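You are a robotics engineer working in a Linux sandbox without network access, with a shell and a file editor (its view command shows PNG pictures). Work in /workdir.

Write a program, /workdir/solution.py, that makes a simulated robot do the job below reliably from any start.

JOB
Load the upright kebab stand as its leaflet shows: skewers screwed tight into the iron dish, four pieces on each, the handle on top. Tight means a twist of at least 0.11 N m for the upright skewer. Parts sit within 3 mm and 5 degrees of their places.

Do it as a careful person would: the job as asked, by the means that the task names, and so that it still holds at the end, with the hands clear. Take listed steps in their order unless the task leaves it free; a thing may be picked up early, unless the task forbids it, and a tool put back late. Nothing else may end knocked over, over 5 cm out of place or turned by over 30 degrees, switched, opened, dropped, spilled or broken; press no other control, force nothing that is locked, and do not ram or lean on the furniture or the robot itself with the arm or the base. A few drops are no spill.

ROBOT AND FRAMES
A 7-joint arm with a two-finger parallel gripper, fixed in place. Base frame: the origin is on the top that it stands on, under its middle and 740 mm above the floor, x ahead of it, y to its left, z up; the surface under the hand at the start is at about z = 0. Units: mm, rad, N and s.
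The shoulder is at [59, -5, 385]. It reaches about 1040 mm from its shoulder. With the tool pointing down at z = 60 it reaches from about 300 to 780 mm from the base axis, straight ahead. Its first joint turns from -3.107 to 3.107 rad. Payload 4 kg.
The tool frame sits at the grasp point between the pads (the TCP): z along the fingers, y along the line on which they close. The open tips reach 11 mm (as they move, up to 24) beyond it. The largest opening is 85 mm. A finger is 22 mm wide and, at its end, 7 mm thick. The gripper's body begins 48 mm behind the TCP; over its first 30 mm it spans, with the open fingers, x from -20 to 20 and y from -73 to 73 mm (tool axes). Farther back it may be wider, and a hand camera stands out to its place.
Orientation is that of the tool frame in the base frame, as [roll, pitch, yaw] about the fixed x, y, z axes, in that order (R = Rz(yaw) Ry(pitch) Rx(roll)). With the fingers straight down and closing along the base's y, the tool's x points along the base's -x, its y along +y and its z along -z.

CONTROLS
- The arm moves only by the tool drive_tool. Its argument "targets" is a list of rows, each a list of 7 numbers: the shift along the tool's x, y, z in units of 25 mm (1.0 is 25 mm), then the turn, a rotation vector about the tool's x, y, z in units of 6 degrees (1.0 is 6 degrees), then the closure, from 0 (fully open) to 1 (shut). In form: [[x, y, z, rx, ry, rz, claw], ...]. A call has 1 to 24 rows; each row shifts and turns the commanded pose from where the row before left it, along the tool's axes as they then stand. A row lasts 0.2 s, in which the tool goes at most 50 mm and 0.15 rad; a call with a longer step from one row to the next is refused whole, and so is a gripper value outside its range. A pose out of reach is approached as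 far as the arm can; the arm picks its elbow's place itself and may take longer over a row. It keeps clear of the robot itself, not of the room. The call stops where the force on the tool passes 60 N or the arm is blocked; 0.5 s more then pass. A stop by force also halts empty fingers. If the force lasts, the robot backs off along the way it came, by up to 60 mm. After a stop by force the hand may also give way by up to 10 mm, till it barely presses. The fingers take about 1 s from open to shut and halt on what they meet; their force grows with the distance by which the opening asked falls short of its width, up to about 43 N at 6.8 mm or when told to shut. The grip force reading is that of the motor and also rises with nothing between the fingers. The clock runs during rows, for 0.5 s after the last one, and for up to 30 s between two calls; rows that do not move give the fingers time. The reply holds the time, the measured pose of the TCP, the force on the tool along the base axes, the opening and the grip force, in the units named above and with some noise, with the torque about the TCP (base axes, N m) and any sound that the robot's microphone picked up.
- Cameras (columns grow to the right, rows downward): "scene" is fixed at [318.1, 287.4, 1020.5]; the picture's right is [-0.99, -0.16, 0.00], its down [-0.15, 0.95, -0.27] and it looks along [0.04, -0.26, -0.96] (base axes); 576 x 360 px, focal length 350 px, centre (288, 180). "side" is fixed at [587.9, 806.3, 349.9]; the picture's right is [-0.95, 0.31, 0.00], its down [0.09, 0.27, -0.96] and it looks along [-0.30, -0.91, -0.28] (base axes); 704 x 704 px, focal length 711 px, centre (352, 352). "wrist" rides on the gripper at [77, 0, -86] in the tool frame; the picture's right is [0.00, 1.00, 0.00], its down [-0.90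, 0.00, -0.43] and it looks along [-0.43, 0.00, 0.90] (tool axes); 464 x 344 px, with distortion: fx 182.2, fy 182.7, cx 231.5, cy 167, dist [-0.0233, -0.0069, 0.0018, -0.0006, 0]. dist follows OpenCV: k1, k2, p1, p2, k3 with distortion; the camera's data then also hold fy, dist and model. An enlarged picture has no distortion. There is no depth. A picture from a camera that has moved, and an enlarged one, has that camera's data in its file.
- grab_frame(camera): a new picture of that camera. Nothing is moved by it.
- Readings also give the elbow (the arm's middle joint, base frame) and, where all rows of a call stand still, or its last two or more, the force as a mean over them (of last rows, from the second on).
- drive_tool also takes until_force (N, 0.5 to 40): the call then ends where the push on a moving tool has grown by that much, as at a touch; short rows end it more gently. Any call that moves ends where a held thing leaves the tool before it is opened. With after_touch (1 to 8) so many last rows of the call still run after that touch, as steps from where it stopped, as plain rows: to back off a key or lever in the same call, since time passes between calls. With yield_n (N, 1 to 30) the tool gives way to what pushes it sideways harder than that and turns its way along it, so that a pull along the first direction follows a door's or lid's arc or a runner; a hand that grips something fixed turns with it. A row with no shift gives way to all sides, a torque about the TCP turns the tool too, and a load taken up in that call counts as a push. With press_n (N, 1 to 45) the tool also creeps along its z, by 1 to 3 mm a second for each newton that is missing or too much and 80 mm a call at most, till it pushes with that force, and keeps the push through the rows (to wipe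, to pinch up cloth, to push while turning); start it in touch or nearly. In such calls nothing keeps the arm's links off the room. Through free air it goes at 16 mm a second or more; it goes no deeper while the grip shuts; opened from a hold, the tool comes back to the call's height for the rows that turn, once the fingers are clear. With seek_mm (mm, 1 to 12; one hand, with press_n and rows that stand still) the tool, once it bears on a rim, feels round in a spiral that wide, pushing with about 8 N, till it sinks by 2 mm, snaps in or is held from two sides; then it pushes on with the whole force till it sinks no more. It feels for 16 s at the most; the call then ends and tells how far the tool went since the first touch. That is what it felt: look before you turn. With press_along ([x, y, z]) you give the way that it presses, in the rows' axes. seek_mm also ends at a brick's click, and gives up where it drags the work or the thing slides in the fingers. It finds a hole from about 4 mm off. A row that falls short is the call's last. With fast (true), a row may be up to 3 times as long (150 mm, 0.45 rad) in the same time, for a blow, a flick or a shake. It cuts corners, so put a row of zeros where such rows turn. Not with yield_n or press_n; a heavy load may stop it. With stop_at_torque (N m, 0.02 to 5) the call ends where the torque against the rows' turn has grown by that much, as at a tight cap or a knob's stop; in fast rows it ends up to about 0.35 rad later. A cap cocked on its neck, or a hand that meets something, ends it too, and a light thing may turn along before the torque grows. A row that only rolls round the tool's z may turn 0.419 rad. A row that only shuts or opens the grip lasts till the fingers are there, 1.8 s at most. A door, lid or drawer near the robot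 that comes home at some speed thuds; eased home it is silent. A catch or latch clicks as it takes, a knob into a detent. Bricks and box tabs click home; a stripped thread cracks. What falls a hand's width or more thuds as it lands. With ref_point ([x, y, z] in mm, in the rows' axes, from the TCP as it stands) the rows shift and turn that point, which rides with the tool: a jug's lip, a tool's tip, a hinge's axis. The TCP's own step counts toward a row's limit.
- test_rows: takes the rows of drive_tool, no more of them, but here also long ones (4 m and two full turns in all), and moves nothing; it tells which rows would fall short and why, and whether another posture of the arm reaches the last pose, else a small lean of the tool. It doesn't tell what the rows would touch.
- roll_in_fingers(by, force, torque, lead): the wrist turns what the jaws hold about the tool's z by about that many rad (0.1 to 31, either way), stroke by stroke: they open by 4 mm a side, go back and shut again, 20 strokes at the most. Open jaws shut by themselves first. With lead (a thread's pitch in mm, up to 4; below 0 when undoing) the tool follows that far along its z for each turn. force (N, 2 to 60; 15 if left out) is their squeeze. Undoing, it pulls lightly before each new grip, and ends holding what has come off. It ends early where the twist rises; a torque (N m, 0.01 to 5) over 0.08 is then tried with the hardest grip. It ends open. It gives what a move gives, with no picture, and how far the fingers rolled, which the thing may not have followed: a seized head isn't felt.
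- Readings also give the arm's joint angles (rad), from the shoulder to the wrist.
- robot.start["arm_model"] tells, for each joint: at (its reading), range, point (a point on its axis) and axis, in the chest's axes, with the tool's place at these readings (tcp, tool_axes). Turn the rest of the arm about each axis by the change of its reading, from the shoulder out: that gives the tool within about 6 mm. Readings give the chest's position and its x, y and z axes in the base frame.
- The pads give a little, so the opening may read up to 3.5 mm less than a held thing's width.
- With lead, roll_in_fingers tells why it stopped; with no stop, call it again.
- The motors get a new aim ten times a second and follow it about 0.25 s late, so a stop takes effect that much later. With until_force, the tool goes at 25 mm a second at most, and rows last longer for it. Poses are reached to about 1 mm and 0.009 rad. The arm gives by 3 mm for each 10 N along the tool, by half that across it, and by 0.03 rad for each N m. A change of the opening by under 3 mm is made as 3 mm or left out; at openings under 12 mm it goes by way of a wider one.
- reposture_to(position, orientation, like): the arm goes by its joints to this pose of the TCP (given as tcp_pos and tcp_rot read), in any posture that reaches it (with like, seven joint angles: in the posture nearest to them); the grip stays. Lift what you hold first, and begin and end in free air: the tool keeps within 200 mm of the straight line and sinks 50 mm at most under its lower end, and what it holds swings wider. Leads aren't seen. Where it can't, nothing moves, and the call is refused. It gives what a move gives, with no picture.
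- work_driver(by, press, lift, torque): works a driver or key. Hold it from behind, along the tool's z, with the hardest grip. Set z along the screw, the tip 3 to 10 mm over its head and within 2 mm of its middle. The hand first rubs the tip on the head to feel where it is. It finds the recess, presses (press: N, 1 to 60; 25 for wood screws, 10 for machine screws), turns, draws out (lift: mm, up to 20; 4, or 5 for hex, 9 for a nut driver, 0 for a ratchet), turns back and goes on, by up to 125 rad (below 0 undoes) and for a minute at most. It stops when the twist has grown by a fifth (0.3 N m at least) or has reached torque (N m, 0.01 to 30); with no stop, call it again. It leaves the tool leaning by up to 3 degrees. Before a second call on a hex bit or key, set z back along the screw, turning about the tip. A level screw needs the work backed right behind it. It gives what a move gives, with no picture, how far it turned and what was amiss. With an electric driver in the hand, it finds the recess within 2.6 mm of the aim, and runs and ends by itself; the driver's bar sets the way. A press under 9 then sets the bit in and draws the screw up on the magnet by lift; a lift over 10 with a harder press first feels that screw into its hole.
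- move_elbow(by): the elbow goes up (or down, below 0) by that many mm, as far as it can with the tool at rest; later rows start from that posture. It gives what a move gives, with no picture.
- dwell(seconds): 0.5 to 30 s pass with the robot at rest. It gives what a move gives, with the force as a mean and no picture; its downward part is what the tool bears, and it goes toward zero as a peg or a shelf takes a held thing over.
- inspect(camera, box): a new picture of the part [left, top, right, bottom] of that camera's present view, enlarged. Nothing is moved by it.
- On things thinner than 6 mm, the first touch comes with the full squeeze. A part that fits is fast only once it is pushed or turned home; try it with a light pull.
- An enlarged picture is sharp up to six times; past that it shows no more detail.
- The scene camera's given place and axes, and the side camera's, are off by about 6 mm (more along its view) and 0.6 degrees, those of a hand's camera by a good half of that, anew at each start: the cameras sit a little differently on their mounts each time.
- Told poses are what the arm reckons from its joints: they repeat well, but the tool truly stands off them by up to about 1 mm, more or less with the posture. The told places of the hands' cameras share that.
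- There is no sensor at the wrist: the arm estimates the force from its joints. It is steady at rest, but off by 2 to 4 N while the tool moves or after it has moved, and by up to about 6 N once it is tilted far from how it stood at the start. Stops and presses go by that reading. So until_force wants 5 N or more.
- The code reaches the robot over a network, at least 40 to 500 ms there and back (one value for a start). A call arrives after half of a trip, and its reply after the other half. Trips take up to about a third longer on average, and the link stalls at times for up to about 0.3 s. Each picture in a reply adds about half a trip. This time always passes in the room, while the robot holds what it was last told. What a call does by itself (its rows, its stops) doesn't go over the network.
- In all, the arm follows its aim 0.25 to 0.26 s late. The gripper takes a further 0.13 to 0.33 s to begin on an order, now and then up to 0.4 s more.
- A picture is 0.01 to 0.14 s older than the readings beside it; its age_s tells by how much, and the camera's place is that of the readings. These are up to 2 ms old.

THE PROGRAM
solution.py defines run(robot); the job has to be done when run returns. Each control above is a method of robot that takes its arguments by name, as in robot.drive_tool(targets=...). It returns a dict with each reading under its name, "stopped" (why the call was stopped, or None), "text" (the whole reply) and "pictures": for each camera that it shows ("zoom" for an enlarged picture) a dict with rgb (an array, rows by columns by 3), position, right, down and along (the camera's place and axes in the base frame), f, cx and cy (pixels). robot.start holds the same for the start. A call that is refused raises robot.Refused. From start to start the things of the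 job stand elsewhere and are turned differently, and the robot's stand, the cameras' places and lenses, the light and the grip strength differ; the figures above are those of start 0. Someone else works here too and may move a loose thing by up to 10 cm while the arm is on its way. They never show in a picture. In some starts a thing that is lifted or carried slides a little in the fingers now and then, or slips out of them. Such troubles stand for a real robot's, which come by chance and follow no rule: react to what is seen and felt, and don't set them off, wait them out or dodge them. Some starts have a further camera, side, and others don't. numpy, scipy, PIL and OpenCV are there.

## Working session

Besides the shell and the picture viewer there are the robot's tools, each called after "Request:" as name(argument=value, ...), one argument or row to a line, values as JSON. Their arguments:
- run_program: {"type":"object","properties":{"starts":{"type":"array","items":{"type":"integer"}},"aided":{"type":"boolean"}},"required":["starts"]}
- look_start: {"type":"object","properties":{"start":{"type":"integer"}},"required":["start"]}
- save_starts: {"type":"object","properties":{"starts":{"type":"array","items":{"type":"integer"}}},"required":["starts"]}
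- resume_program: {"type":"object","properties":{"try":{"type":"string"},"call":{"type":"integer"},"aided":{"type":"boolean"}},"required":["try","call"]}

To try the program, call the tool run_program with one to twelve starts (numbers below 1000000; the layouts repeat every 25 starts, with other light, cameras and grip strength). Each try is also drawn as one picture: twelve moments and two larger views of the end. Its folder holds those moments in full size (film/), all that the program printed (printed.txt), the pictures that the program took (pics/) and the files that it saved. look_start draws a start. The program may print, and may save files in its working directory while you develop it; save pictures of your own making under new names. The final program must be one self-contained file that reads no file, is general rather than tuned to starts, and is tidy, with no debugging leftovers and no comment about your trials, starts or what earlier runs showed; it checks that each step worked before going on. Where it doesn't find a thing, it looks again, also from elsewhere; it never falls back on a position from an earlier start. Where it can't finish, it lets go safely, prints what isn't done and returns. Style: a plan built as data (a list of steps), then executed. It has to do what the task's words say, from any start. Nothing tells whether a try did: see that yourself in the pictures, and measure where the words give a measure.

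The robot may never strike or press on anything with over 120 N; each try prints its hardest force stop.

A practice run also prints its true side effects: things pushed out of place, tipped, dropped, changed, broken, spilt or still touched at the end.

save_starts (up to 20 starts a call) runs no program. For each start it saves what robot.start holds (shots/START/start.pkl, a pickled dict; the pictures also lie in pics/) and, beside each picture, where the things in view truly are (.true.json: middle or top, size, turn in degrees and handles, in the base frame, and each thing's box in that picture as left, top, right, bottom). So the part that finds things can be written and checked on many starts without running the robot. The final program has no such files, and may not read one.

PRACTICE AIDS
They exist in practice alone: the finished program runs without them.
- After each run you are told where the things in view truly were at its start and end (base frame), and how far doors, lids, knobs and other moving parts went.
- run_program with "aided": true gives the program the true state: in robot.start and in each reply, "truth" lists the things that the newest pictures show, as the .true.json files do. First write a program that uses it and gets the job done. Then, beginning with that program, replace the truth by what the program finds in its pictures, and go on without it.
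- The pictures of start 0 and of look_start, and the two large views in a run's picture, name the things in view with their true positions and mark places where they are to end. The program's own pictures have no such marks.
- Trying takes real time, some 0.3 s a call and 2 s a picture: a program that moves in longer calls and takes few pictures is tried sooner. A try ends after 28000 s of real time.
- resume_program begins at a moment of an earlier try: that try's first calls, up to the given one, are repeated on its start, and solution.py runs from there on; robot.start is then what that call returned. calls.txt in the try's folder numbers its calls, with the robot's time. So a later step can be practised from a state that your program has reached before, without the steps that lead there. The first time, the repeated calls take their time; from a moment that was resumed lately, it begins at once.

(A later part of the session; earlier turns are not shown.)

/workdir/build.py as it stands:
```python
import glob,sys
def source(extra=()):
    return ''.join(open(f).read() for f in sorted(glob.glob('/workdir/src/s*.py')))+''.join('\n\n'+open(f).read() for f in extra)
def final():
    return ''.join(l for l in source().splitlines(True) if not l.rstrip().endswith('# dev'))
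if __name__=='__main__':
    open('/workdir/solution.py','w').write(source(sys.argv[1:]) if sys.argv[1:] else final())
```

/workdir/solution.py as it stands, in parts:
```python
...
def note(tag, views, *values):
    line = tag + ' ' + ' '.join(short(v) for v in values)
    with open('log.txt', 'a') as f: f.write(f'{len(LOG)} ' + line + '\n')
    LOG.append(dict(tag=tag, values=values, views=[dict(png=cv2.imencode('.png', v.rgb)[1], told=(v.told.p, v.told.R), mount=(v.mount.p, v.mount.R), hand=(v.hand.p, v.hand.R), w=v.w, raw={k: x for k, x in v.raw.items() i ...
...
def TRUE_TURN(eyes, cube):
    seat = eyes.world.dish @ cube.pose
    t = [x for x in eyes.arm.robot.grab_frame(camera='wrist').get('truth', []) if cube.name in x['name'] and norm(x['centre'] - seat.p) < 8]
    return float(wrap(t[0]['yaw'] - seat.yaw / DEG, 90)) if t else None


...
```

Request:
run_program(
  starts=[943,947,949,930],
  aided=true,
)

```text
start 943: the program ran to its end; ended at 2270 s after 1176 calls; force stops 0; side effects: none; picture: runs/038_start943/film.png
truly, at the start (base frame, mm): iron drip dish middle [397.0, 19.0, 14.0], turned -132.0 degrees; orange tikka cube middle [478.0, 168.0, 26.0], turned -74.0 degrees; orange tikka cube middle [757.0, 164.0, 17.0], turned -173.0 degrees; orange tikka cube middle [465.0, -109.0, 14.0], turned 178.0 degrees; onion chunk middle [530.0, 91.0, 21.0], turned 23.0 degrees; onion chunk middle [613.0, 139.0, 21.0], turned -81.0 degrees; onion chunk middle [383.0, 247.0, 9.0], turned -37.0 degrees; green tikka cube middle [524.0, 361.0, 14.0], turned -34.0 degrees; green tikka cube middle [725.0, 90.0, 14.0], turned -179.0 degrees; green tikka cube middle [606.0, 6.0, 26.0], turned -29.0 degrees; paneer cube middle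 [557.0, 233.0, 22.0], turned -96.0 degrees; paneer cube middle [591.0, 346.0, 10.0], turned -25.0 degrees; paneer cube middle [495.0, 301.0, 10.0], turned 175.0 degrees; three-armed handle middle [71.0, -199.0, 16.0], turned 35.0 degrees; upright skewer middle [233.0, -102.0, 80.0], turned -155.0 degrees; upright skewer middle [262.0, -165.0, 80.0], turned -155.0 degrees
truly, at the end (base frame, mm): iron drip dish middle [396.0, 21.0, 14.0], turned -141.0 degrees; orange tikka cube middle [350.0, 14.0, 48.0], turned -172.0 degrees; orange tikka cube middle [413.0, 65.0, 48.0], turned -110.0 degrees; orange tikka cube middle [425.0, -16.0, 48.0], turned 128.0 degrees; onion chunk middle [413.0, 64.0, 71.0], turned 95.0 degrees; onion chunk middle [349.0, 13.0, 71.0], turned -154.0 degrees; onion chunk middle [425.0, -16.0, 71.0], turned -100.0 degrees; green tikka cube middle [412.0, 65.0, 94.0], turned -21.0 degrees; green tikka cube middle [350.0, 14.0, 94.0], turned 7.0 degrees; green tikka cube middle [425.0, -15.0, 94.0], turned -53.0 degrees; paneer cube middle [349.0, 14.0, 117.0], turned 9.0 degrees; paneer cube middle [414.0, 65.0, 117.0], turned -22.0 degrees; paneer cube middle [425.0, -15.0, 117.0], turned 39.0 degrees; three-armed handle middle [384.0, 19.0, 148.0], turned 99.0 degrees; upright skewer middle [426.0, -16.0, 84.0], turned 152.0 degrees; upright skewer middle [413.0, 65.0, 84.0], turned -78.0 degrees
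thread the paneer piece on skewer 2: the paneer is not between the fingers
thread the paneer piece on skewer 3: the paneer piece has shifted in the fingers
The kebab stand is loaded.
real 1528 cpu 104

start 947: the program ran to its end; ended at 2130 s after 1168 calls; force stops 0; side effects: none; picture: runs/038_start947/film.png
truly, at the start (base frame, mm): iron drip dish middle [522.0, 351.0, 14.0], turned 164.0 degrees; orange tikka cube middle [311.0, 420.0, 26.0], turned 144.0 degrees; orange tikka cube middle [323.0, 206.0, 26.0], turned 63.0 degrees; orange tikka cube middle [260.0, 421.0, 26.0], turned -4.0 degrees; onion chunk middle [171.0, 319.0, 21.0], turned 38.0 degrees; onion chunk middle [176.0, 390.0, 21.0], turned -152.0 degrees; onion chunk middle [205.0, 464.0, 9.0], turned -129.0 degrees; green tikka cube middle [134.0, 457.0, 14.0], turned -18.0 degrees; green tikka cube middle [284.0, 104.0, 14.0], turned 43.0 degrees; green tikka cube middle [406.0, 96.0, 14.0], turned -11.0 degrees; paneer cube middle [453.0, 132.0, 10.0], turned -97.0 degrees; paneer cube middle [221.0, 111.0, 10.0], turned -156.0 degrees; paneer cube middle [378.0, 420.0, 22.0], turned -165.0 degrees; three-armed handle middle [860.0, 363.0, 16.0], turned -18.0 degrees; upright skewer middle [726.0, 151.0, 80.0], turned 14.0 degrees; upright skewer middle [708.0, 219.0, 80.0], turned 14.0 degrees
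truly, at the end (base frame, mm): iron drip dish middle [524.0, 351.0, 14.0], turned 149.0 degrees; orange tikka cube middle [500.0, 311.0, 48.0], turned 59.0 degrees; orange tikka cube middle [571.0, 351.0, 48.0], turned 0.0 degrees; orange tikka cube middle [502.0, 392.0, 48.0], turned 118.0 degrees; onion chunk middle [571.0, 351.0, 71.0], turned 41.0 degrees; onion chunk middle [501.0, 392.0, 71.0], turned 51.0 degrees; onion chunk middle [501.0, 311.0, 71.0], turned 102.0 degrees; green tikka cube middle [571.0, 351.0, 94.0], turned -91.0 degrees; green tikka cube middle [501.0, 392.0, 94.0], turned 119.0 degrees; green tikka cube middle [500.0, 311.0, 94.0], turned 151.0 degrees; paneer cube middle [500.0, 311.0, 117.0], turned 60.0 degrees; paneer cube middle [501.0, 392.0, 117.0], turned -55.0 degrees; paneer cube middle [572.0, 351.0, 117.0], turned -180.0 degrees; three-armed handle middle [536.0, 352.0, 148.0], turned -90.0 degrees; upright skewer middle [571.0, 351.0, 84.0], turned 14.0 degrees; upright skewer middle [501.0, 392.0, 84.0], turned 134.0 degrees
The kebab stand is loaded.
real 1456 cpu 103

start 949: the program ran to its end; ended at 1842 s after 1108 calls; force stops 0; side effects: none; picture: runs/038_start949/film.png
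truly, at the start (base frame, mm): iron drip dish middle [276.0, -214.0, 14.0], turned -178.0 degrees; orange tikka cube middle [571.0, -420.0, 14.0], turned 60.0 degrees; orange tikka cube middle [374.0, -396.0, 14.0], turned 163.0 degrees; orange tikka cube middle [513.0, -410.0, 16.0], turned -1.0 degrees; onion chunk middle [653.0, -110.0, 9.0], turned 156.0 degrees; onion chunk middle [438.0, -195.0, 21.0], turned 156.0 degrees; onion chunk middle [467.0, -74.0, 9.0], turned 21.0 degrees; green tikka cube middle [298.0, -359.0, 14.0], turned -86.0 degrees; green tikka cube middle [581.0, -86.0, 14.0], turned 176.0 degrees; green tikka cube middle [517.0, -324.0, 26.0], turned 151.0 degrees; paneer cube middle [401.0, -278.0, 10.0], turned -3.0 degrees; paneer cube middle [353.0, -82.0, 10.0], turned 161.0 degrees; paneer cube middle [527.0, -266.0, 22.0], turned 140.0 degrees; three-armed handle middle [-14.0, -280.0, 16.0], turned -53.0 degrees; upright skewer middle [115.0, -179.0, 80.0], turned -177.0 degrees; upright skewer middle [118.0, -248.0, 80.0], turned -177.0 degrees
truly, at the end (base frame, mm): iron drip dish middle [278.0, -210.0, 14.0], turned 172.0 degrees; orange tikka cube middle [272.0, -256.0, 48.0], turned -9.0 degrees; orange tikka cube middle [241.0, -182.0, 48.0], turned -38.0 degrees; orange tikka cube middle [322.0, -193.0, 48.0], turned -68.0 degrees; onion chunk middle [271.0, -256.0, 71.0], turned 65.0 degrees; onion chunk middle [240.0, -181.0, 71.0], turned 25.0 degrees; onion chunk middle [321.0, -192.0, 71.0], turned 38.0 degrees; green tikka cube middle [322.0, -192.0, 94.0], turned -68.0 degrees; green tikka cube middle [241.0, -181.0, 94.0], turned -38.0 degrees; green tikka cube middle [272.0, -256.0, 94.0], turned 82.0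 degrees; paneer cube middle [321.0, -192.0, 117.0], turned -68.0 degrees; paneer cube middle [272.0, -256.0, 117.0], turned 84.0 degrees; paneer cube middle [241.0, -181.0, 117.0], turned -128.0 degrees; three-armed handle middle [289.0, -206.0, 148.0], turned -67.0 degrees; upright skewer middle [272.0, -256.0, 84.0], turned 165.0 degrees; upright skewer middle [321.0, -192.0, 84.0], turned -155.0 degrees
The kebab stand is loaded.
real 1291 cpu 103

start 930: the program ran to its end; ended at 2119 s after 1226 calls; force stops 0; side effects: none; picture: runs/038_start930/film.png
truly, at the start (base frame, mm): iron drip dish middle [220.0, -212.0, 14.0], turned -172.0 degrees; orange tikka cube middle [471.0, -245.0, 26.0], turned -173.0 degrees; orange tikka cube middle [393.0, -68.0, 14.0], turned -107.0 degrees; orange tikka cube middle [339.0, -362.0, 14.0], turned 30.0 degrees; onion chunk middle [358.0, -200.0, 15.0], turned -117.0 degrees; onion chunk middle [472.0, -100.0, 15.0], turned 51.0 degrees; onion chunk middle [534.0, -70.0, 9.0], turned -73.0 degrees; green tikka cube middle [356.0, -137.0, 17.0], turned 178.0 degrees; green tikka cube middle [302.0, -55.0, 14.0], turned 122.0 degrees; green tikka cube middle [530.0, -408.0, 14.0], turned -152.0 degrees; paneer cube middle [373.0, -267.0, 22.0], turned 63.0 degrees; paneer cube middle [604.0, -140.0, 10.0], turned -79.0 degrees; paneer cube middle [245.0, -392.0, 10.0], turned 67.0 degrees; three-armed handle middle [-69.0, -298.0, 16.0], turned -77.0 degrees; upright skewer middle [65.0, -175.0, 80.0], turned -180.0 degrees; upright skewer middle [65.0, -245.0, 80.0], turned -180.0 degrees
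truly, at the end (base frame, mm): iron drip dish middle [218.0, -214.0, 14.0], turned -174.0 degrees; orange tikka cube middle [176.0, -195.0, 48.0], turned 154.0 degrees; orange tikka cube middle [223.0, -261.0, 48.0], turned 95.0 degrees; orange tikka cube middle [257.0, -187.0, 48.0], turned 33.0 degrees; onion chunk middle [224.0, -261.0, 71.0], turned -146.0 degrees; onion chunk middle [175.0, -195.0, 71.0], turned 29.0 degrees; onion chunk middle [256.0, -187.0, 71.0], turned -43.0 degrees; green tikka cube middle [256.0, -188.0, 94.0], turned -146.0 degrees; green tikka cube middle [224.0, -261.0, 94.0], turned 5.0 degrees; green tikka cube middle [175.0, -195.0, 94.0], turned -25.0 degrees; paneer cube middle [176.0, -196.0, 117.0], turned 65.0 degrees; paneer cube middle [257.0, -187.0, 117.0], turned -55.0 degrees; paneer cube middle [223.0, -261.0, 117.0], turned -84.0 degrees; three-armed handle middle [229.0, -207.0, 148.0], turned -54.0 degrees; upright skewer middle [223.0, -261.0, 84.0], turned 175.0 degrees; upright skewer middle [257.0, -187.0, 84.0], turned -139.0 degrees
thread the onion piece on skewer 3: the part has slipped out of the fingers
thread the onion piece on skewer 3: the onion piece has shifted in the fingers
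The kebab stand is loaded.
real 1448 cpu 103
```

```bash
cd /workdir; for s in 943 947 949 930; do echo == $s; grep -E "^[0-9]+ (turn|SPIN|square)" runs/038_start$s/log.txt | cut -d' ' -f2- | sed 's/\[.*\]//; s/orange/o/; s/green/g/; s/paneer/p/; s/square/sq/; s/ *$//; s/\([0-9]\.[0-9]\)[0-9]/\1/g' | tr '\n' ';' | cut -c1-1500; echo; done; grep -B8 -A12 "is not between the fingers" runs/038_start943/log.txt | cut -c1-150
```

```text
== 943
SPIN -7.3;sq o 30.8 7.8  7.3;turn o 0.4 -4.5 -6.2;sq o 30.8 7.8  -4.5;turn o 0.4 0.0 -1.4;sq o 30.8 7.8  0.0;SPIN 18.7;sq o 30.8 7.1  -18.7;turn o 0.3 17.0 17.6;sq o 30.8 7.6  17.0;turn o 0.3 1.0 0.6;sq o 30.8 7.9  0.0;turn o 0.3 -1.5 -0.3;sq o 30.8 7.5  0.0;turn g 0.2 -2.5 -1.3;sq g 29.6 6.0  0.0;SPIN -39.4;sq g 29.6 7.6  39.4;turn g 0.1 -40.0 -39.0;sq g 29.6 6.6  -40.0;turn g 0.2 0.0 0.7;sq g 29.6 5.9  0.0;SPIN 7.0;sq g 29.6 6.2  -7.0;turn g 0.2 8.0 6.6;sq g 29.6 7.7  8.0;turn g 0.1 -1.0 -1.4;sq g 29.6 6.5  0.0;turn p 0.1 -1.0 -0.1;sq p 28.9 7.9  0.0;SPIN -10.4;sq p 28.9 7.3  10.4;turn p 0.1 -11.5 -10.2;sq p 28.9 6.1  -11.5;turn p 0.1 -0.5 0.6;sq p 28.9 5.2  0.0;SPIN -22.0;sq p 28.9 8.1  22.0;turn p 0.0 -23.5 -22.6;sq p 28.9 7.6  -23.5;turn p 0.1 -1.0 0.5;sq p 28.9 7.6  0.0;

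== 947
SPIN -10.1;sq o 31.1 6.9  10.1;turn o 0.4 -8.0 -10.4;sq o 30.8 7.3  -8.0;turn o 0.4 3.0 0.5;sq o 31.1 6.9  0.0;SPIN 8.5;sq o 31.1 6.7  -8.5;turn o 0.4 11.0 8.5;sq o 31.1 6.8  11.0;turn o 0.4 2.0 -0.5;sq o 31.1 6.9  0.0;SPIN -16.0;sq o 31.1 6.5  16.0;turn o 0.3 -17.0 -16.3;sq o 31.1 6.9  -17.0;turn o 0.3 0.0 -1.2;sq o 30.8 6.3  0.0;SPIN 32.9;sq g 29.5 6.9  -32.9;turn g 0.1 35.5 34.1;sq g 29.5 6.8  35.5;turn g 0.2 -1.0 -0.4;sq g 29.5 6.6  0.0;SPIN -17.9;sq g 29.5 6.1  17.9;turn g 0.1 -18.0 -17.2;sq g 29.5 7.0  -18.0;turn g 0.2 2.5 -0.2;sq g 29.5 6.4  0.0;SPIN 14.8;sq g 29.5 6.3  -14.8;turn g 0.1 13.0 13.7;sq g 29.5 6.8  13.0;turn g 0.2 0.0 1.6;sq g 29.5 7.0  0.0;SPIN -23.2;sq p 28.8 6.9  23.2;turn p 0.1 -23.0 -22.8;sq p 28.8 6.1  -23.0;turn p 0.2 0.0 -0.5;sq p 28.8 7.5  0.0;SPIN -20.1;sq p 28.8 6.3  20.1;turn p 0.1 -20.5 -20.2;sq p 28.8 6.7  -20.5;turn p 0.1 0.0 -0.1;sq p 28.8 7.2  0.0;turn p 0.2 -1.5 -0.5;sq p 28.8 6.6  0.0;

== 949
turn o 0.3 -1.0 0.0;sq o 30.8 7.0  0.0;SPIN 30.8;sq o 30.8 7.7  -30.8;turn o 0.3 32.5 32.0;sq o 30.8 7.6  32.5;turn o 0.3 -1.0 -0.3;sq o 30.8 6.8  0.0;SPIN 7.0;sq o 30.8 7.0  -7.0;turn o 0.3 7.5 5.9;sq o 30.8 7.4  7.5;turn o 0.4 0.5 -1.1;sq o 30.8 7.3  0.0;SPIN -32.0;sq g 29.7 6.6  32.0;turn g 0.2 -33.0 -32.1;sq g 29.7 7.1  -33.0;turn g 0.2 1.5 -0.2;sq g 29.7 7.6  0.0;SPIN 25.4;sq g 29.7 7.2  -25.4;turn g 0.1 25.5 25.6;sq g 29.7 7.2  25.5;turn g 0.2 -0.5 -0.2;sq g 29.7 7.3  0.0;SPIN 32.9;sq g 29.7 6.8  -32.9;turn g 0.1 32.5 31.8;sq g 29.7 7.2  32.5;turn g 0.2 1.0 -0.1;sq g 29.7 7.3  0.0;turn p 0.1 -0.5 -0.2;sq p 28.4 7.5  0.0;turn p 0.1 -1.5 -0.4;sq p 28.4 7.1  0.0;SPIN -36.2;sq p 28.8 7.5  36.2;turn p 0.1 -36.5 -36.4;sq p 28.4 7.2  -36.5;turn p 0.1 0.0 -0.2;sq p 28.8 7.7  0.0;

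== 930
turn o 0.3 -1.0 -1.5;sq o 31.2 6.0  0.0;turn o 0.4 -4.5 -6.4;sq o 31.2 4.9  -4.5;turn o 0.3 1.0 -1.5;sq o 31.2 5.6  0.0;SPIN -39.9;sq o 31.2 5.9  39.9;turn o 0.3 -38.5 -39.6;sq o 31.2 5.7  -38.5;turn o 0.3 0.0 -0.7;sq o 31.2 5.1  0.0;SPIN -21.1;sq g 30.0 5.1  21.1;turn g 0.2 -20.5 -21.6;sq g 30.0 4.7  -20.5;turn g 0.1 -0.5 -1.5;sq g 30.0 5.3  0.0;turn g 0.2 -1.0 -1.7;sq g 30.0 3.9  0.0;SPIN -22.2;sq g 30.0 5.4  22.2;turn g 0.3 -21.0 -21.5;sq g 30.0 4.5  -21.0;turn g 0.2 1.5 -0.8;sq g 30.0 5.0  0.0;SPIN 8.1;sq p 29.1 5.4  -8.1;turn p 0.1 8.5 8.2;sq p 29.1 5.4  8.5;turn p 0.2 0.0 0.3;sq p 29.1 5.1  0.0;SPIN -31.2;sq p 29.1 4.6  31.2;turn p 0.5 -31.0 -31.5;sq p 29.1 5.4  -31.0;turn p 0.5 -0.5 -0.5;sq p 29.1 6.0  0.0;turn p 0.0 -1.0 -0.6;sq p 29.1 5.6  0.0;

243 turn paneer 0.15 -1.00 -0.15 
244 choose paneer (3, 0, 42.0) 
245 stand 0.90 [ 0.26 -0.31  0.08] 0.10
246 square paneer 28.90 7.90 [-0.68 -0.96 -0.09] 0.00
247 STEP thread the paneer piece on skewer 2 1807.90
248 piece paneer [972, 978, 979] 0.08 [494.82 300.85   9.68] 2.12
249 choose paneer (43, -36, 42.0) 
250 take paneer 26.40 0.00 [ 0.29 -0.29 -0.1 ]
251 TROUBLE the paneer is not between the fingers 
252 stand 0.91 [-0.46  0.79  0.13] -0.01
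253 STEP thread the paneer piece on skewer 2 1863.70
254 piece paneer [974, 967, 995] 0.08 [591.33 346.26   9.93] 1.50
255 choose paneer (8, 0, 42.0) 
256 take paneer 28.90 7.50 [0.46 0.19 0.18]
257 stand 0.84 [ 0.1   0.03 -0.04] -0.05
258 slip paneer [0. 0. 0.] 0.94 
259 thread [0. 0. 0.] 110.07 [-0.1  0.4 -0.5] 28.90
260 release 0.87
261 height paneer 1077.67 0.13
262 STEP square the paneer piece on skewer 2 1914.30
263 SPIN -10.41
```

```bash
cd /workdir && python build.py && python lint.py; awk 'length>120' solution.py | wc -l; grep -c "note(\|# dev\|TRUE_TURN" solution.py; cp solution.py keep_039.py; rm -rf src_039; cp -r src src_039
```

```text
unused def run
unused local edges _eye
0
0
```

Request:
run_program(
  starts=[1200,1201,1203,1208,1222,1224,1205,1210,1213,1216,1218,1220],
)

```text
start 1200: the program ran to its end; ended at 1862 s after 1026 calls; force stops 0; side effects: none; picture: runs/039_start1200/film.png
truly, at the start (base frame, mm): iron drip dish middle [342.0, -120.0, 14.0], turned -46.0 degrees; orange tikka cube middle [520.0, 161.0, 26.0], turned -168.0 degrees; orange tikka cube middle [490.0, 43.0, 26.0], turned -87.0 degrees; orange tikka cube middle [384.0, 185.0, 18.0], turned -115.0 degrees; onion chunk middle [463.0, 290.0, 9.0], turned -140.0 degrees; onion chunk middle [370.0, 53.0, 9.0], turned 140.0 degrees; onion chunk middle [570.0, -52.0, 15.0], turned -29.0 degrees; green tikka cube middle [618.0, 172.0, 16.0], turned 133.0 degrees; green tikka cube middle [653.0, 135.0, 14.0], turned -146.0 degrees; green tikka cube middle [314.0, 90.0, 14.0], turned -62.0 degrees; paneer cube middle [518.0, 262.0, 13.0], turned 170.0 degrees; paneer cube middle [654.0, -26.0, 10.0], turned -23.0 degrees; paneer cube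 middle [410.0, -18.0, 10.0], turned 52.0 degrees; three-armed handle middle [109.0, -331.0, 16.0], turned 135.0 degrees; upright skewer middle [140.0, -145.0, 80.0], turned -155.0 degrees; upright skewer middle [170.0, -208.0, 80.0], turned -155.0 degrees
truly, at the end (base frame, mm): iron drip dish middle [339.0, -119.0, 14.0], turned -57.0 degrees; orange tikka cube middle [378.0, -93.0, 48.0], turned -147.0 degrees; orange tikka cube middle [297.0, -97.0, 48.0], turned 153.0 degrees; orange tikka cube middle [341.0, -166.0, 48.0], turned 93.0 degrees; onion chunk middle [341.0, -166.0, 71.0], turned 141.0 degrees; onion chunk middle [377.0, -94.0, 71.0], turned 179.0 degrees; onion chunk middle [296.0, -97.0, 71.0], turned -155.0 degrees; green tikka cube middle [297.0, -97.0, 94.0], turned -119.0 degrees; green tikka cube middle [377.0, -93.0, 94.0], turned -146.0 degrees; green tikka cube middle [341.0, -166.0, 94.0], turned -179.0 degrees; paneer cube middle [378.0, -93.0, 117.0], turned 122.0 degrees; paneer cube middle [341.0, -166.0, 117.0], turned -87.0 degrees; paneer cube middle [297.0, -97.0, 117.0], turned -119.0 degrees; three-armed handle middle [328.0, -113.0, 148.0], turned 62.0 degrees; upright skewer middle [341.0, -166.0, 84.0], turned 180.0 degrees; upright skewer middle [378.0, -93.0, 84.0], turned -121.0 degrees
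The kebab stand is loaded.

start 1201: the program ran to its end; ended at 1774 s after 947 calls; force stops 0; side effects: none; picture: runs/039_start1201/film.png
truly, at the start (base frame, mm): iron drip dish middle [620.0, -105.0, 14.0], turned 153.0 degrees; orange tikka cube middle [530.0, 113.0, 14.0], turned 124.0 degrees; orange tikka cube middle [405.0, 210.0, 14.0], turned -144.0 degrees; orange tikka cube middle [453.0, -140.0, 14.0], turned 22.0 degrees; onion chunk middle [506.0, -218.0, 9.0], turned -4.0 degrees; onion chunk middle [352.0, -215.0, 9.0], turned -54.0 degrees; onion chunk middle [480.0, 186.0, 9.0], turned -84.0 degrees; green tikka cube middle [444.0, 55.0, 26.0], turned -107.0 degrees; green tikka cube middle [262.0, 47.0, 14.0], turned 44.0 degrees; green tikka cube middle [331.0, 136.0, 16.0], turned 45.0 degrees; paneer cube middle [433.0, -195.0, 10.0], turned 38.0 degrees; paneer cube middle [554.0, 32.0, 22.0], turned 158.0 degrees; paneer cube middle [283.0, -140.0, 10.0], turned -20.0 degrees; three-armed handle middle [859.0, -325.0, 16.0], turned -93.0 degrees; upright skewer middle [603.0, -438.0, 80.0], turned -23.0 degrees; upright skewer middle [631.0, -374.0, 80.0], turned -23.0 degrees
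truly, at the end (base frame, mm): iron drip dish middle [621.0, -107.0, 14.0], turned 147.0 degrees; orange tikka cube middle [668.0, -109.0, 48.0], turned 87.0 degrees; orange tikka cube middle [596.0, -147.0, 48.0], turned 147.0 degrees; orange tikka cube middle [600.0, -66.0, 48.0], turned 117.0 degrees; onion chunk middle [600.0, -66.0, 71.0], turned 105.0 degrees; onion chunk middle [596.0, -146.0, 71.0], turned -75.0 degrees; onion chunk middle [669.0, -109.0, 71.0], turned -89.0 degrees; green tikka cube middle [669.0, -110.0, 94.0], turned 177.0 degrees; green tikka cube middle [600.0, -66.0, 94.0], turned 116.0 degrees; green tikka cube middle [596.0, -146.0, 94.0], turned 148.0 degrees; paneer cube middle [600.0, -65.0, 117.0], turned 117.0 degrees; paneer cube middle [669.0, -109.0, 117.0], turned 87.0 degrees; paneer cube middle [596.0, -147.0, 117.0], turned -123.0 degrees; three-armed handle middle [634.0, -108.0, 148.0], turned -92.0 degrees; upright skewer middle [600.0, -65.0, 84.0], turned 93.0 degrees; upright skewer middle [596.0, -147.0, 84.0], turned -86.0 degrees
square the orange piece on skewer 1: no clear way for the hand
The kebab stand is loaded.

start 1203: the program ran to its end; ended at 1688 s after 930 calls; force stops 0; side effects: none; picture: runs/039_start1203/film.png
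truly, at the start (base frame, mm): iron drip dish middle [325.0, 232.0, 14.0], turned -87.0 degrees; orange tikka cube middle [141.0, 477.0, 14.0], turned -116.0 degrees; orange tikka cube middle [490.0, 570.0, 14.0], turned 77.0 degrees; orange tikka cube middle [112.0, 560.0, 14.0], turned 77.0 degrees; onion chunk middle [156.0, 340.0, 9.0], turned -111.0 degrees; onion chunk middle [279.0, 597.0, 14.0], turned -2.0 degrees; onion chunk middle [281.0, 472.0, 21.0], turned -174.0 degrees; green tikka cube middle [176.0, 570.0, 26.0], turned 41.0 degrees; green tikka cube middle [337.0, 522.0, 26.0], turned 116.0 degrees; green tikka cube middle [357.0, 600.0, 16.0], turned -84.0 degrees; paneer cube middle [212.0, 407.0, 22.0], turned -41.0 degrees; paneer cube middle [418.0, 607.0, 10.0], turned 128.0 degrees; paneer cube middle [293.0, 381.0, 22.0], turned -29.0 degrees; three-armed handle middle [346.0, -85.0, 16.0], turned 24.0 degrees; upright skewer middle [222.0, 32.0, 80.0], turned -77.0 degrees; upright skewer middle [290.0, 47.0, 80.0], turned -77.0 degrees
truly, at the end (base frame, mm): iron drip dish middle [322.0, 230.0, 14.0], turned -96.0 degrees; orange tikka cube middle [295.0, 193.0, 48.0], turned 55.0 degrees; orange tikka cube middle [304.0, 274.0, 48.0], turned 113.0 degrees; orange tikka cube middle [369.0, 225.0, 48.0], turned -6.0 degrees; onion chunk middle [369.0, 225.0, 71.0], turned -111.0 degrees; onion chunk middle [304.0, 273.0, 71.0], turned -146.0 degrees; onion chunk middle [294.0, 192.0, 71.0], turned 60.0 degrees; green tikka cube middle [304.0, 273.0, 94.0], turned 113.0 degrees; green tikka cube middle [295.0, 192.0, 94.0], turned 53.0 degrees; green tikka cube middle [370.0, 225.0, 94.0], turned -97.0 degrees; paneer cube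 middle [304.0, 273.0, 117.0], turned 23.0 degrees; paneer cube middle [369.0, 225.0, 117.0], turned 83.0 degrees; paneer cube middle [295.0, 192.0, 117.0], turned -126.0 degrees; three-armed handle middle [334.0, 229.0, 148.0], turned -97.0 degrees; upright skewer middle [369.0, 225.0, 84.0], turned -80.0 degrees; upright skewer middle [304.0, 273.0, 84.0], turned 35.0 degrees
The kebab stand is loaded.

start 1208: the program ran to its end; ended at 1554 s after 922 calls; force stops 0; side effects: none; picture: runs/039_start1208/film.png
truly, at the start (base frame, mm): iron drip dish middle [415.0, 12.0, 14.0], turned -135.0 degrees; orange tikka cube middle [500.0, 131.0, 26.0], turned -154.0 degrees; orange tikka cube middle [565.0, 351.0, 14.0], turned 140.0 degrees; orange tikka cube middle [339.0, 204.0, 14.0], turned 131.0 degrees; onion chunk middle [725.0, 42.0, 9.0], turned -42.0 degrees; onion chunk middle [687.0, 132.0, 21.0], turned 18.0 degrees; onion chunk middle [392.0, 168.0, 9.0], turned -157.0 degrees; green tikka cube middle [432.0, 281.0, 14.0], turned -150.0 degrees; green tikka cube middle [601.0, 247.0, 26.0], turned -151.0 degrees; green tikka cube middle [651.0, 211.0, 26.0], turned -92.0 degrees; paneer cube middle [554.0, -11.0, 10.0], turned -44.0 degrees; paneer cube middle [481.0, 310.0, 10.0], turned -91.0 degrees; paneer cube middle [530.0, 217.0, 22.0], turned 154.0 degrees; three-armed handle middle [86.0, -186.0, 16.0], turned 131.0 degrees; upright skewer middle [257.0, -88.0, 80.0], turned -125.0 degrees; upright skewer middle [314.0, -128.0, 80.0], turned -125.0 degrees
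truly, at the end (base frame, mm): iron drip dish middle [412.0, 9.0, 14.0], turned -142.0 degrees; orange tikka cube middle [366.0, 3.0, 48.0], turned 97.0 degrees; orange tikka cube middle [430.0, 52.0, 48.0], turned 157.0 degrees; orange tikka cube middle [441.0, -27.0, 48.0], turned 36.0 degrees; onion chunk middle [429.0, 53.0, 71.0], turned 34.0 degrees; onion chunk middle [366.0, 2.0, 71.0], turned -61.0 degrees; onion chunk middle [442.0, -28.0, 71.0], turned 145.0 degrees; green tikka cube middle [366.0, 3.0, 94.0], turned 97.0 degrees; green tikka cube middle [430.0, 53.0, 94.0], turned -112.0 degrees; green tikka cube middle [441.0, -28.0, 94.0], turned -142.0 degrees; paneer cube middle [430.0, 53.0, 117.0], turned -22.0 degrees; paneer cube middle [442.0, -28.0, 117.0], turned -142.0 degrees; paneer cube middle [366.0, 3.0, 117.0], turned 8.0 degrees; three-armed handle middle [401.0, 7.0, 148.0], turned 98.0 degrees; upright skewer middle [441.0, -28.0, 84.0], turned -176.0 degrees; upright skewer middle [430.0, 53.0, 84.0], turned -58.0 degrees
put the handle on: the handle has shifted in the fingers
The kebab stand is loaded.

start 1222: the program ran to its end; ended at 1630 s after 959 calls; force stops 0; side effects: none; picture: runs/039_start1222/film.png
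truly, at the start (base frame, mm): iron drip dish middle [522.0, 351.0, 14.0], turned 164.0 degrees; orange tikka cube middle [311.0, 420.0, 26.0], turned 144.0 degrees; orange tikka cube middle [323.0, 206.0, 26.0], turned 63.0 degrees; orange tikka cube middle [260.0, 421.0, 26.0], turned -4.0 degrees; onion chunk middle [171.0, 319.0, 21.0], turned 38.0 degrees; onion chunk middle [176.0, 390.0, 21.0], turned -152.0 degrees; onion chunk middle [205.0, 464.0, 9.0], turned -129.0 degrees; green tikka cube middle [134.0, 457.0, 14.0], turned -18.0 degrees; green tikka cube middle [284.0, 104.0, 14.0], turned 43.0 degrees; green tikka cube middle [406.0, 96.0, 14.0], turned -11.0 degrees; paneer cube middle [453.0, 132.0, 10.0], turned -97.0 degrees; paneer cube middle [221.0, 111.0, 10.0], turned -156.0 degrees; paneer cube middle [378.0, 420.0, 22.0], turned -165.0 degrees; three-armed handle middle [860.0, 363.0, 16.0], turned -18.0 degrees; upright skewer middle [726.0, 151.0, 80.0], turned 14.0 degrees; upright skewer middle [708.0, 219.0, 80.0], turned 14.0 degrees
truly, at the end (base frame, mm): iron drip dish middle [521.0, 350.0, 14.0], turned 157.0 degrees; orange tikka cube middle [502.0, 307.0, 48.0], turned -22.0 degrees; orange tikka cube middle [568.0, 355.0, 48.0], turned 6.0 degrees; orange tikka cube middle [493.0, 387.0, 48.0], turned 37.0 degrees; onion chunk middle [568.0, 355.0, 71.0], turned 39.0 degrees; onion chunk middle [493.0, 388.0, 71.0], turned 60.0 degrees; onion chunk middle [502.0, 306.0, 71.0], turned 113.0 degrees; green tikka cube middle [567.0, 355.0, 94.0], turned -84.0 degrees; green tikka cube middle [492.0, 387.0, 94.0], turned 127.0 degrees; green tikka cube middle [503.0, 307.0, 94.0], turned 157.0 degrees; paneer cube middle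 [502.0, 307.0, 117.0], turned 67.0 degrees; paneer cube middle [493.0, 388.0, 117.0], turned -54.0 degrees; paneer cube middle [567.0, 355.0, 117.0], turned -173.0 degrees; three-armed handle middle [533.0, 351.0, 148.0], turned -83.0 degrees; upright skewer middle [567.0, 355.0, 84.0], turned 21.0 degrees; upright skewer middle [492.0, 387.0, 84.0], turned 141.0 degrees
thread the orange piece on skewer 3: the orange piece has shifted in the fingers
The kebab stand is loaded.

start 1224: the program ran to its end; ended at 1919 s after 949 calls; force stops 0; side effects: none; picture: runs/039_start1224/film.png
truly, at the start (base frame, mm): iron drip dish middle [276.0, -214.0, 14.0], turned -178.0 degrees; orange tikka cube middle [571.0, -420.0, 14.0], turned 60.0 degrees; orange tikka cube middle [374.0, -396.0, 14.0], turned 163.0 degrees; orange tikka cube middle [513.0, -410.0, 16.0], turned -1.0 degrees; onion chunk middle [653.0, -110.0, 9.0], turned 156.0 degrees; onion chunk middle [438.0, -195.0, 21.0], turned 156.0 degrees; onion chunk middle [467.0, -74.0, 9.0], turned 21.0 degrees; green tikka cube middle [298.0, -359.0, 14.0], turned -86.0 degrees; green tikka cube middle [581.0, -86.0, 14.0], turned 176.0 degrees; green tikka cube middle [517.0, -324.0, 26.0], turned 151.0 degrees; paneer cube middle [401.0, -278.0, 10.0], turned -3.0 degrees; paneer cube middle [353.0, -82.0, 10.0], turned 161.0 degrees; paneer cube middle [527.0, -266.0, 22.0], turned 140.0 degrees; three-armed handle middle [-14.0, -280.0, 16.0], turned -53.0 degrees; upright skewer middle [115.0, -179.0, 80.0], turned -177.0 degrees; upright skewer middle [118.0, -248.0, 80.0], turned -177.0 degrees
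truly, at the end (base frame, mm): iron drip dish middle [273.0, -216.0, 14.0], turned 175.0 degrees; orange tikka cube middle [269.0, -263.0, 48.0], turned -97.0 degrees; orange tikka cube middle [235.0, -189.0, 48.0], turned -36.0 degrees; orange tikka cube middle [315.0, -197.0, 48.0], turned -66.0 degrees; onion chunk middle [268.0, -263.0, 71.0], turned 56.0 degrees; onion chunk middle [316.0, -196.0, 71.0], turned -179.0 degrees; onion chunk middle [235.0, -189.0, 71.0], turned -101.0 degrees; green tikka cube middle [316.0, -196.0, 94.0], turned -67.0 degrees; green tikka cube middle [235.0, -190.0, 94.0], turned -36.0 degrees; green tikka cube middle [269.0, -263.0, 94.0], turned -6.0 degrees; paneer cube middle [315.0, -196.0, 117.0], turned -65.0 degrees; paneer cube middle [269.0, -263.0, 117.0], turned -5.0 degrees; paneer cube middle [234.0, -190.0, 117.0], turned -125.0 degrees; three-armed handle middle [283.0, -211.0, 148.0], turned -65.0 degrees; upright skewer middle [269.0, -263.0, 84.0], turned 167.0 degrees; upright skewer middle [315.0, -196.0, 84.0], turned -153.0 degrees
The kebab stand is loaded.

start 1205: the program ran to its end; ended at 1946 s after 989 calls; force stops 0; side effects: none; picture: runs/039_start1205/film.png
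truly, at the start (base frame, mm): iron drip dish middle [220.0, -212.0, 14.0], turned -172.0 degrees; orange tikka cube middle [471.0, -245.0, 26.0], turned -173.0 degrees; orange tikka cube middle [393.0, -68.0, 14.0], turned -107.0 degrees; orange tikka cube middle [339.0, -362.0, 14.0], turned 30.0 degrees; onion chunk middle [358.0, -200.0, 15.0], turned -117.0 degrees; onion chunk middle [472.0, -100.0, 15.0], turned 51.0 degrees; onion chunk middle [534.0, -70.0, 9.0], turned -73.0 degrees; green tikka cube middle [356.0, -137.0, 17.0], turned 178.0 degrees; green tikka cube middle [302.0, -55.0, 14.0], turned 122.0 degrees; green tikka cube middle [530.0, -408.0, 14.0], turned -152.0 degrees; paneer cube middle [373.0, -267.0, 22.0], turned 63.0 degrees; paneer cube middle [604.0, -140.0, 10.0], turned -79.0 degrees; paneer cube middle [245.0, -392.0, 10.0], turned 67.0 degrees; three-armed handle middle [-69.0, -298.0, 16.0], turned -77.0 degrees; upright skewer middle [65.0, -175.0, 80.0], turned -180.0 degrees; upright skewer middle [65.0, -245.0, 80.0], turned -180.0 degrees
truly, at the end (base frame, mm): iron drip dish middle [220.0, -207.0, 14.0], turned 175.0 degrees; orange tikka cube middle [181.0, -181.0, 48.0], turned 145.0 degrees; orange tikka cube middle [216.0, -254.0, 48.0], turned 84.0 degrees; orange tikka cube middle [263.0, -187.0, 48.0], turned 24.0 degrees; onion chunk middle [216.0, -255.0, 71.0], turned 155.0 degrees; onion chunk middle [181.0, -181.0, 71.0], turned 23.0 degrees; onion chunk middle [263.0, -188.0, 71.0], turned -39.0 degrees; green tikka cube middle [263.0, -187.0, 94.0], turned -156.0 degrees; green tikka cube middle [217.0, -255.0, 94.0], turned -5.0 degrees; green tikka cube middle [182.0, -180.0, 94.0], turned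 -125.0 degrees; paneer cube middle [181.0, -181.0, 117.0], turned 55.0 degrees; paneer cube middle [263.0, -188.0, 117.0], turned -65.0 degrees; paneer cube middle [217.0, -254.0, 117.0], turned -4.0 degrees; three-armed handle middle [231.0, -202.0, 148.0], turned -65.0 degrees; upright skewer middle [216.0, -254.0, 84.0], turned 166.0 degrees; upright skewer middle [263.0, -188.0, 84.0], turned -155.0 degrees
The kebab stand is loaded.

start 1210: the program ran to its end; ended at 1921 s after 1111 calls; force stops 0; side effects: none; picture: runs/039_start1210/film.png
truly, at the start (base frame, mm): iron drip dish middle [254.0, 173.0, 14.0], turned -81.0 degrees; orange tikka cube middle [410.0, 424.0, 26.0], turned -32.0 degrees; orange tikka cube middle [126.0, 315.0, 14.0], turned 0.0 degrees; orange tikka cube middle [250.0, 482.0, 26.0], turned -76.0 degrees; onion chunk middle [232.0, 348.0, 21.0], turned -161.0 degrees; onion chunk middle [317.0, 498.0, 21.0], turned 89.0 degrees; onion chunk middle [157.0, 553.0, 9.0], turned 19.0 degrees; green tikka cube middle [448.0, 376.0, 17.0], turned -160.0 degrees; green tikka cube middle [440.0, 245.0, 14.0], turned -73.0 degrees; green tikka cube middle [450.0, 574.0, 14.0], turned -50.0 degrees; paneer cube middle [481.0, 455.0, 10.0], turned 127.0 degrees; paneer cube middle [127.0, 393.0, 10.0], turned 57.0 degrees; paneer cube middle [291.0, 385.0, 22.0], turned 80.0 degrees; three-armed handle middle [234.0, -157.0, 16.0], turned -125.0 degrees; upright skewer middle [255.0, -8.0, 80.0], turned -87.0 degrees; upright skewer middle [325.0, -4.0, 80.0], turned -87.0 degrees
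truly, at the end (base frame, mm): iron drip dish middle [256.0, 167.0, 14.0], turned -89.0 degrees; orange tikka cube middle [304.0, 167.0, 48.0], turned -89.0 degrees; orange tikka cube middle [233.0, 207.0, 48.0], turned 123.0 degrees; orange tikka cube middle [233.0, 126.0, 48.0], turned -119.0 degrees; onion chunk middle [303.0, 167.0, 71.0], turned -163.0 degrees; onion chunk middle [233.0, 126.0, 71.0], turned 62.0 degrees; onion chunk middle [232.0, 208.0, 71.0], turned -128.0 degrees; green tikka cube middle [233.0, 126.0, 94.0], turned 152.0 degrees; green tikka cube middle [303.0, 167.0, 94.0], turned -89.0 degrees; green tikka cube middle [233.0, 207.0, 94.0], turned 31.0 degrees; paneer cube middle [303.0, 168.0, 117.0], turned 92.0 degrees; paneer cube middle [232.0, 208.0, 117.0], turned -148.0 degrees; paneer cube middle [233.0, 126.0, 117.0], turned 63.0 degrees; three-armed handle middle [250.0, 177.0, 148.0], turned 31.0 degrees; upright skewer middle [303.0, 167.0, 84.0], turned -79.0 degrees; upright skewer middle [232.0, 207.0, 84.0], turned 37.0 degrees
square the orange piece on skewer 2: it is still turned on its skewer
thread the orange piece on skewer 3: the orange is not between the fingers
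thread the paneer piece on skewer 2: the paneer piece has shifted in the fingers
The kebab stand is loaded.

start 1213: the program ran to its end; ended at 1930 s after 1183 calls; force stops 0; side effects: none; picture: runs/039_start1213/film.png
truly, at the start (base frame, mm): iron drip dish middle [262.0, 224.0, 14.0], turned -95.0 degrees; orange tikka cube middle [259.0, 558.0, 26.0], turned -167.0 degrees; orange tikka cube middle [102.0, 419.0, 14.0], turned -109.0 degrees; orange tikka cube middle [422.0, 267.0, 14.0], turned -157.0 degrees; onion chunk middle [104.0, 542.0, 9.0], turned 38.0 degrees; onion chunk middle [312.0, 378.0, 21.0], turned 102.0 degrees; onion chunk middle [197.0, 577.0, 21.0], turned 31.0 degrees; green tikka cube middle [316.0, 604.0, 14.0], turned -131.0 degrees; green tikka cube middle [422.0, 605.0, 14.0], turned 86.0 degrees; green tikka cube middle [347.0, 520.0, 26.0], turned -75.0 degrees; paneer cube middle [408.0, 332.0, 10.0], turned -175.0 degrees; paneer cube middle [446.0, 480.0, 10.0], turned -167.0 degrees; paneer cube middle [123.0, 309.0, 10.0], turned 167.0 degrees; three-armed handle middle [287.0, -107.0, 16.0], turned -108.0 degrees; upright skewer middle [276.0, 32.0, 80.0], turned -92.0 degrees; upright skewer middle [346.0, 30.0, 80.0], turned -92.0 degrees
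truly, at the end (base frame, mm): iron drip dish middle [262.0, 224.0, 14.0], turned -95.0 degrees; orange tikka cube middle [235.0, 186.0, 48.0], turned 54.0 degrees; orange tikka cube middle [309.0, 220.0, 48.0], turned 85.0 degrees; orange tikka cube middle [243.0, 266.0, 48.0], turned -66.0 degrees; onion chunk middle [309.0, 220.0, 71.0], turned 40.0 degrees; onion chunk middle [234.0, 185.0, 71.0], turned -26.0 degrees; onion chunk middle [243.0, 267.0, 71.0], turned 153.0 degrees; green tikka cube middle [242.0, 266.0, 94.0], turned -66.0 degrees; green tikka cube middle [309.0, 219.0, 94.0], turned -5.0 degrees; green tikka cube middle [235.0, 186.0, 94.0], turned 145.0 degrees; paneer cube middle [242.0, 267.0, 117.0], turned -65.0 degrees; paneer cube middle [234.0, 185.0, 117.0], turned 145.0 degrees; paneer cube middle [309.0, 220.0, 117.0], turned 86.0 degrees; three-armed handle middle [274.0, 223.0, 148.0], turned -95.0 degrees; upright skewer middle [309.0, 220.0, 84.0], turned 145.0 degrees; upright skewer middle [243.0, 267.0, 84.0], turned 24.0 degrees
stand skewer 3 on its stud: the part has slipped out of the fingers
stand skewer 3 on its stud: no way to grip the fallen skewer
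thread the orange piece on skewer 1: the orange piece has shifted in the fingers
thread the orange piece on skewer 2: the part has slipped out of the fingers
The kebab stand is loaded.

start 1216: the program ran to its end; ended at 1645 s after 963 calls; force stops 0; side effects: none; picture: runs/039_start1216/film.png
truly, at the start (base frame, mm): iron drip dish middle [178.0, -213.0, 14.0], turned 105.0 degrees; orange tikka cube middle [469.0, -358.0, 26.0], turned 177.0 degrees; orange tikka cube middle [523.0, -263.0, 26.0], turned -41.0 degrees; orange tikka cube middle [518.0, -207.0, 26.0], turned -165.0 degrees; onion chunk middle [433.0, -50.0, 9.0], turned 169.0 degrees; onion chunk middle [513.0, -443.0, 9.0], turned -111.0 degrees; onion chunk middle [192.0, -386.0, 9.0], turned 70.0 degrees; green tikka cube middle [348.0, -325.0, 26.0], turned 70.0 degrees; green tikka cube middle [498.0, -66.0, 14.0], turned -156.0 degrees; green tikka cube middle [568.0, -397.0, 14.0], turned 4.0 degrees; paneer cube middle [361.0, -82.0, 10.0], turned -111.0 degrees; paneer cube middle [333.0, -231.0, 22.0], turned -123.0 degrees; paneer cube middle [560.0, -143.0, 10.0], turned -64.0 degrees; three-armed handle middle [-128.0, -311.0, 16.0], turned 170.0 degrees; upright skewer middle [-8.0, -178.0, 80.0], turned -179.0 degrees; upright skewer middle [-6.0, -248.0, 80.0], turned -179.0 degrees
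truly, at the end (base frame, mm): iron drip dish middle [175.0, -216.0, 14.0], turned 94.0 degrees; orange tikka cube middle [196.0, -174.0, 48.0], turned 152.0 degrees; orange tikka cube middle [128.0, -219.0, 48.0], turned -86.0 degrees; orange tikka cube middle [202.0, -256.0, 48.0], turned 122.0 degrees; onion chunk middle [202.0, -256.0, 71.0], turned 103.0 degrees; onion chunk middle [196.0, -174.0, 71.0], turned -134.0 degrees; onion chunk middle [128.0, -220.0, 71.0], turned -16.0 degrees; green tikka cube middle [197.0, -174.0, 94.0], turned 63.0 degrees; green tikka cube middle [128.0, -220.0, 94.0], turned 93.0 degrees; green tikka cube middle [201.0, -255.0, 94.0], turned -55.0 degrees; paneer cube middle [201.0, -256.0, 117.0], turned 123.0 degrees; paneer cube middle [195.0, -174.0, 117.0], turned -116.0 degrees; paneer cube middle [128.0, -220.0, 117.0], turned -176.0 degrees; three-armed handle middle [182.0, -226.0, 148.0], turned -146.0 degrees; upright skewer middle [201.0, -256.0, 84.0], turned -173.0 degrees; upright skewer middle [128.0, -219.0, 84.0], turned -133.0 degrees
The kebab stand is loaded.

start 1218: the program ran to its end; ended at 1567 s after 921 calls; force stops 0; side effects: none; picture: runs/039_start1218/film.png
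truly, at the start (base frame, mm): iron drip dish middle [397.0, 19.0, 14.0], turned -132.0 degrees; orange tikka cube middle [478.0, 168.0, 26.0], turned -74.0 degrees; orange tikka cube middle [757.0, 164.0, 17.0], turned -173.0 degrees; orange tikka cube middle [465.0, -109.0, 14.0], turned 178.0 degrees; onion chunk middle [530.0, 91.0, 21.0], turned 23.0 degrees; onion chunk middle [613.0, 139.0, 21.0], turned -81.0 degrees; onion chunk middle [383.0, 247.0, 9.0], turned -37.0 degrees; green tikka cube middle [524.0, 361.0, 14.0], turned -34.0 degrees; green tikka cube middle [725.0, 90.0, 14.0], turned -179.0 degrees; green tikka cube middle [606.0, 6.0, 26.0], turned -29.0 degrees; paneer cube middle [557.0, 233.0, 22.0], turned -96.0 degrees; paneer cube middle [591.0, 346.0, 10.0], turned -25.0 degrees; paneer cube middle [495.0, 301.0, 10.0], turned 175.0 degrees; three-armed handle middle [71.0, -199.0, 16.0], turned 35.0 degrees; upright skewer middle [233.0, -102.0, 80.0], turned -155.0 degrees; upright skewer middle [262.0, -165.0, 80.0], turned -155.0 degrees
truly, at the end (base frame, mm): iron drip dish middle [396.0, 19.0, 14.0], turned -135.0 degrees; orange tikka cube middle [350.0, 7.0, 48.0], turned -167.0 degrees; orange tikka cube middle [408.0, 65.0, 48.0], turned -107.0 degrees; orange tikka cube middle [429.0, -13.0, 48.0], turned 134.0 degrees; onion chunk middle [408.0, 64.0, 71.0], turned 100.0 degrees; onion chunk middle [350.0, 7.0, 71.0], turned -150.0 degrees; onion chunk middle [429.0, -13.0, 71.0], turned -88.0 degrees; green tikka cube middle [430.0, -13.0, 94.0], turned -133.0 degrees; green tikka cube middle [350.0, 7.0, 94.0], turned 13.0 degrees; green tikka cube middle [408.0, 64.0, 94.0], turned -16.0 degrees; paneer cube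 middle [351.0, 7.0, 117.0], turned 14.0 degrees; paneer cube middle [429.0, -14.0, 117.0], turned -135.0 degrees; paneer cube middle [408.0, 64.0, 117.0], turned -106.0 degrees; three-armed handle middle [384.0, 16.0, 148.0], turned 106.0 degrees; upright skewer middle [429.0, -14.0, 84.0], turned 160.0 degrees; upright skewer middle [408.0, 65.0, 84.0], turned -76.0 degrees
The kebab stand is loaded.

start 1220: the program ran to its end; ended at 1925 s after 935 calls; force stops 0; side effects: none; picture: runs/039_start1220/film.png
truly, at the start (base frame, mm): iron drip dish middle [293.0, -238.0, 14.0], turned 11.0 degrees; orange tikka cube middle [662.0, -342.0, 16.0], turned -93.0 degrees; orange tikka cube middle [509.0, -293.0, 26.0], turned -137.0 degrees; orange tikka cube middle [584.0, -121.0, 14.0], turned 49.0 degrees; onion chunk middle [563.0, -182.0, 21.0], turned -62.0 degrees; onion chunk middle [614.0, -486.0, 9.0], turned 126.0 degrees; onion chunk middle [507.0, -367.0, 21.0], turned -66.0 degrees; green tikka cube middle [445.0, -452.0, 14.0], turned 123.0 degrees; green tikka cube middle [213.0, -434.0, 14.0], turned -103.0 degrees; green tikka cube middle [470.0, -183.0, 26.0], turned -173.0 degrees; paneer cube middle [510.0, -457.0, 10.0], turned 178.0 degrees; paneer cube middle [364.0, -411.0, 10.0], turned 90.0 degrees; paneer cube middle [656.0, -256.0, 10.0], turned -168.0 degrees; three-armed handle middle [-41.0, -267.0, 16.0], turned 5.0 degrees; upright skewer middle [77.0, -188.0, 80.0], turned -172.0 degrees; upright skewer middle [86.0, -257.0, 80.0], turned -172.0 degrees
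truly, at the end (base frame, mm): iron drip dish middle [295.0, -240.0, 14.0], turned 4.0 degrees; orange tikka cube middle [257.0, -266.0, 48.0], turned -146.0 degrees; orange tikka cube middle [292.0, -193.0, 48.0], turned -87.0 degrees; orange tikka cube middle [338.0, -260.0, 48.0], turned -26.0 degrees; onion chunk middle [257.0, -267.0, 71.0], turned 149.0 degrees; onion chunk middle [338.0, -260.0, 71.0], turned 111.0 degrees; onion chunk middle [292.0, -194.0, 71.0], turned 22.0 degrees; green tikka cube middle [337.0, -261.0, 94.0], turned 64.0 degrees; green tikka cube middle [256.0, -267.0, 94.0], turned 34.0 degrees; green tikka cube middle [291.0, -193.0, 94.0], turned -86.0 degrees; paneer cube middle [257.0, -266.0, 117.0], turned 124.0 degrees; paneer cube middle [338.0, -261.0, 117.0], turned 65.0 degrees; paneer cube middle [292.0, -193.0, 117.0], turned -86.0 degrees; three-armed handle middle [294.0, -228.0, 148.0], turned 5.0 degrees; upright skewer middle [338.0, -260.0, 84.0], turned 177.0 degrees; upright skewer middle [256.0, -266.0, 84.0], turned 143.0 degrees
The kebab stand is loaded.
```

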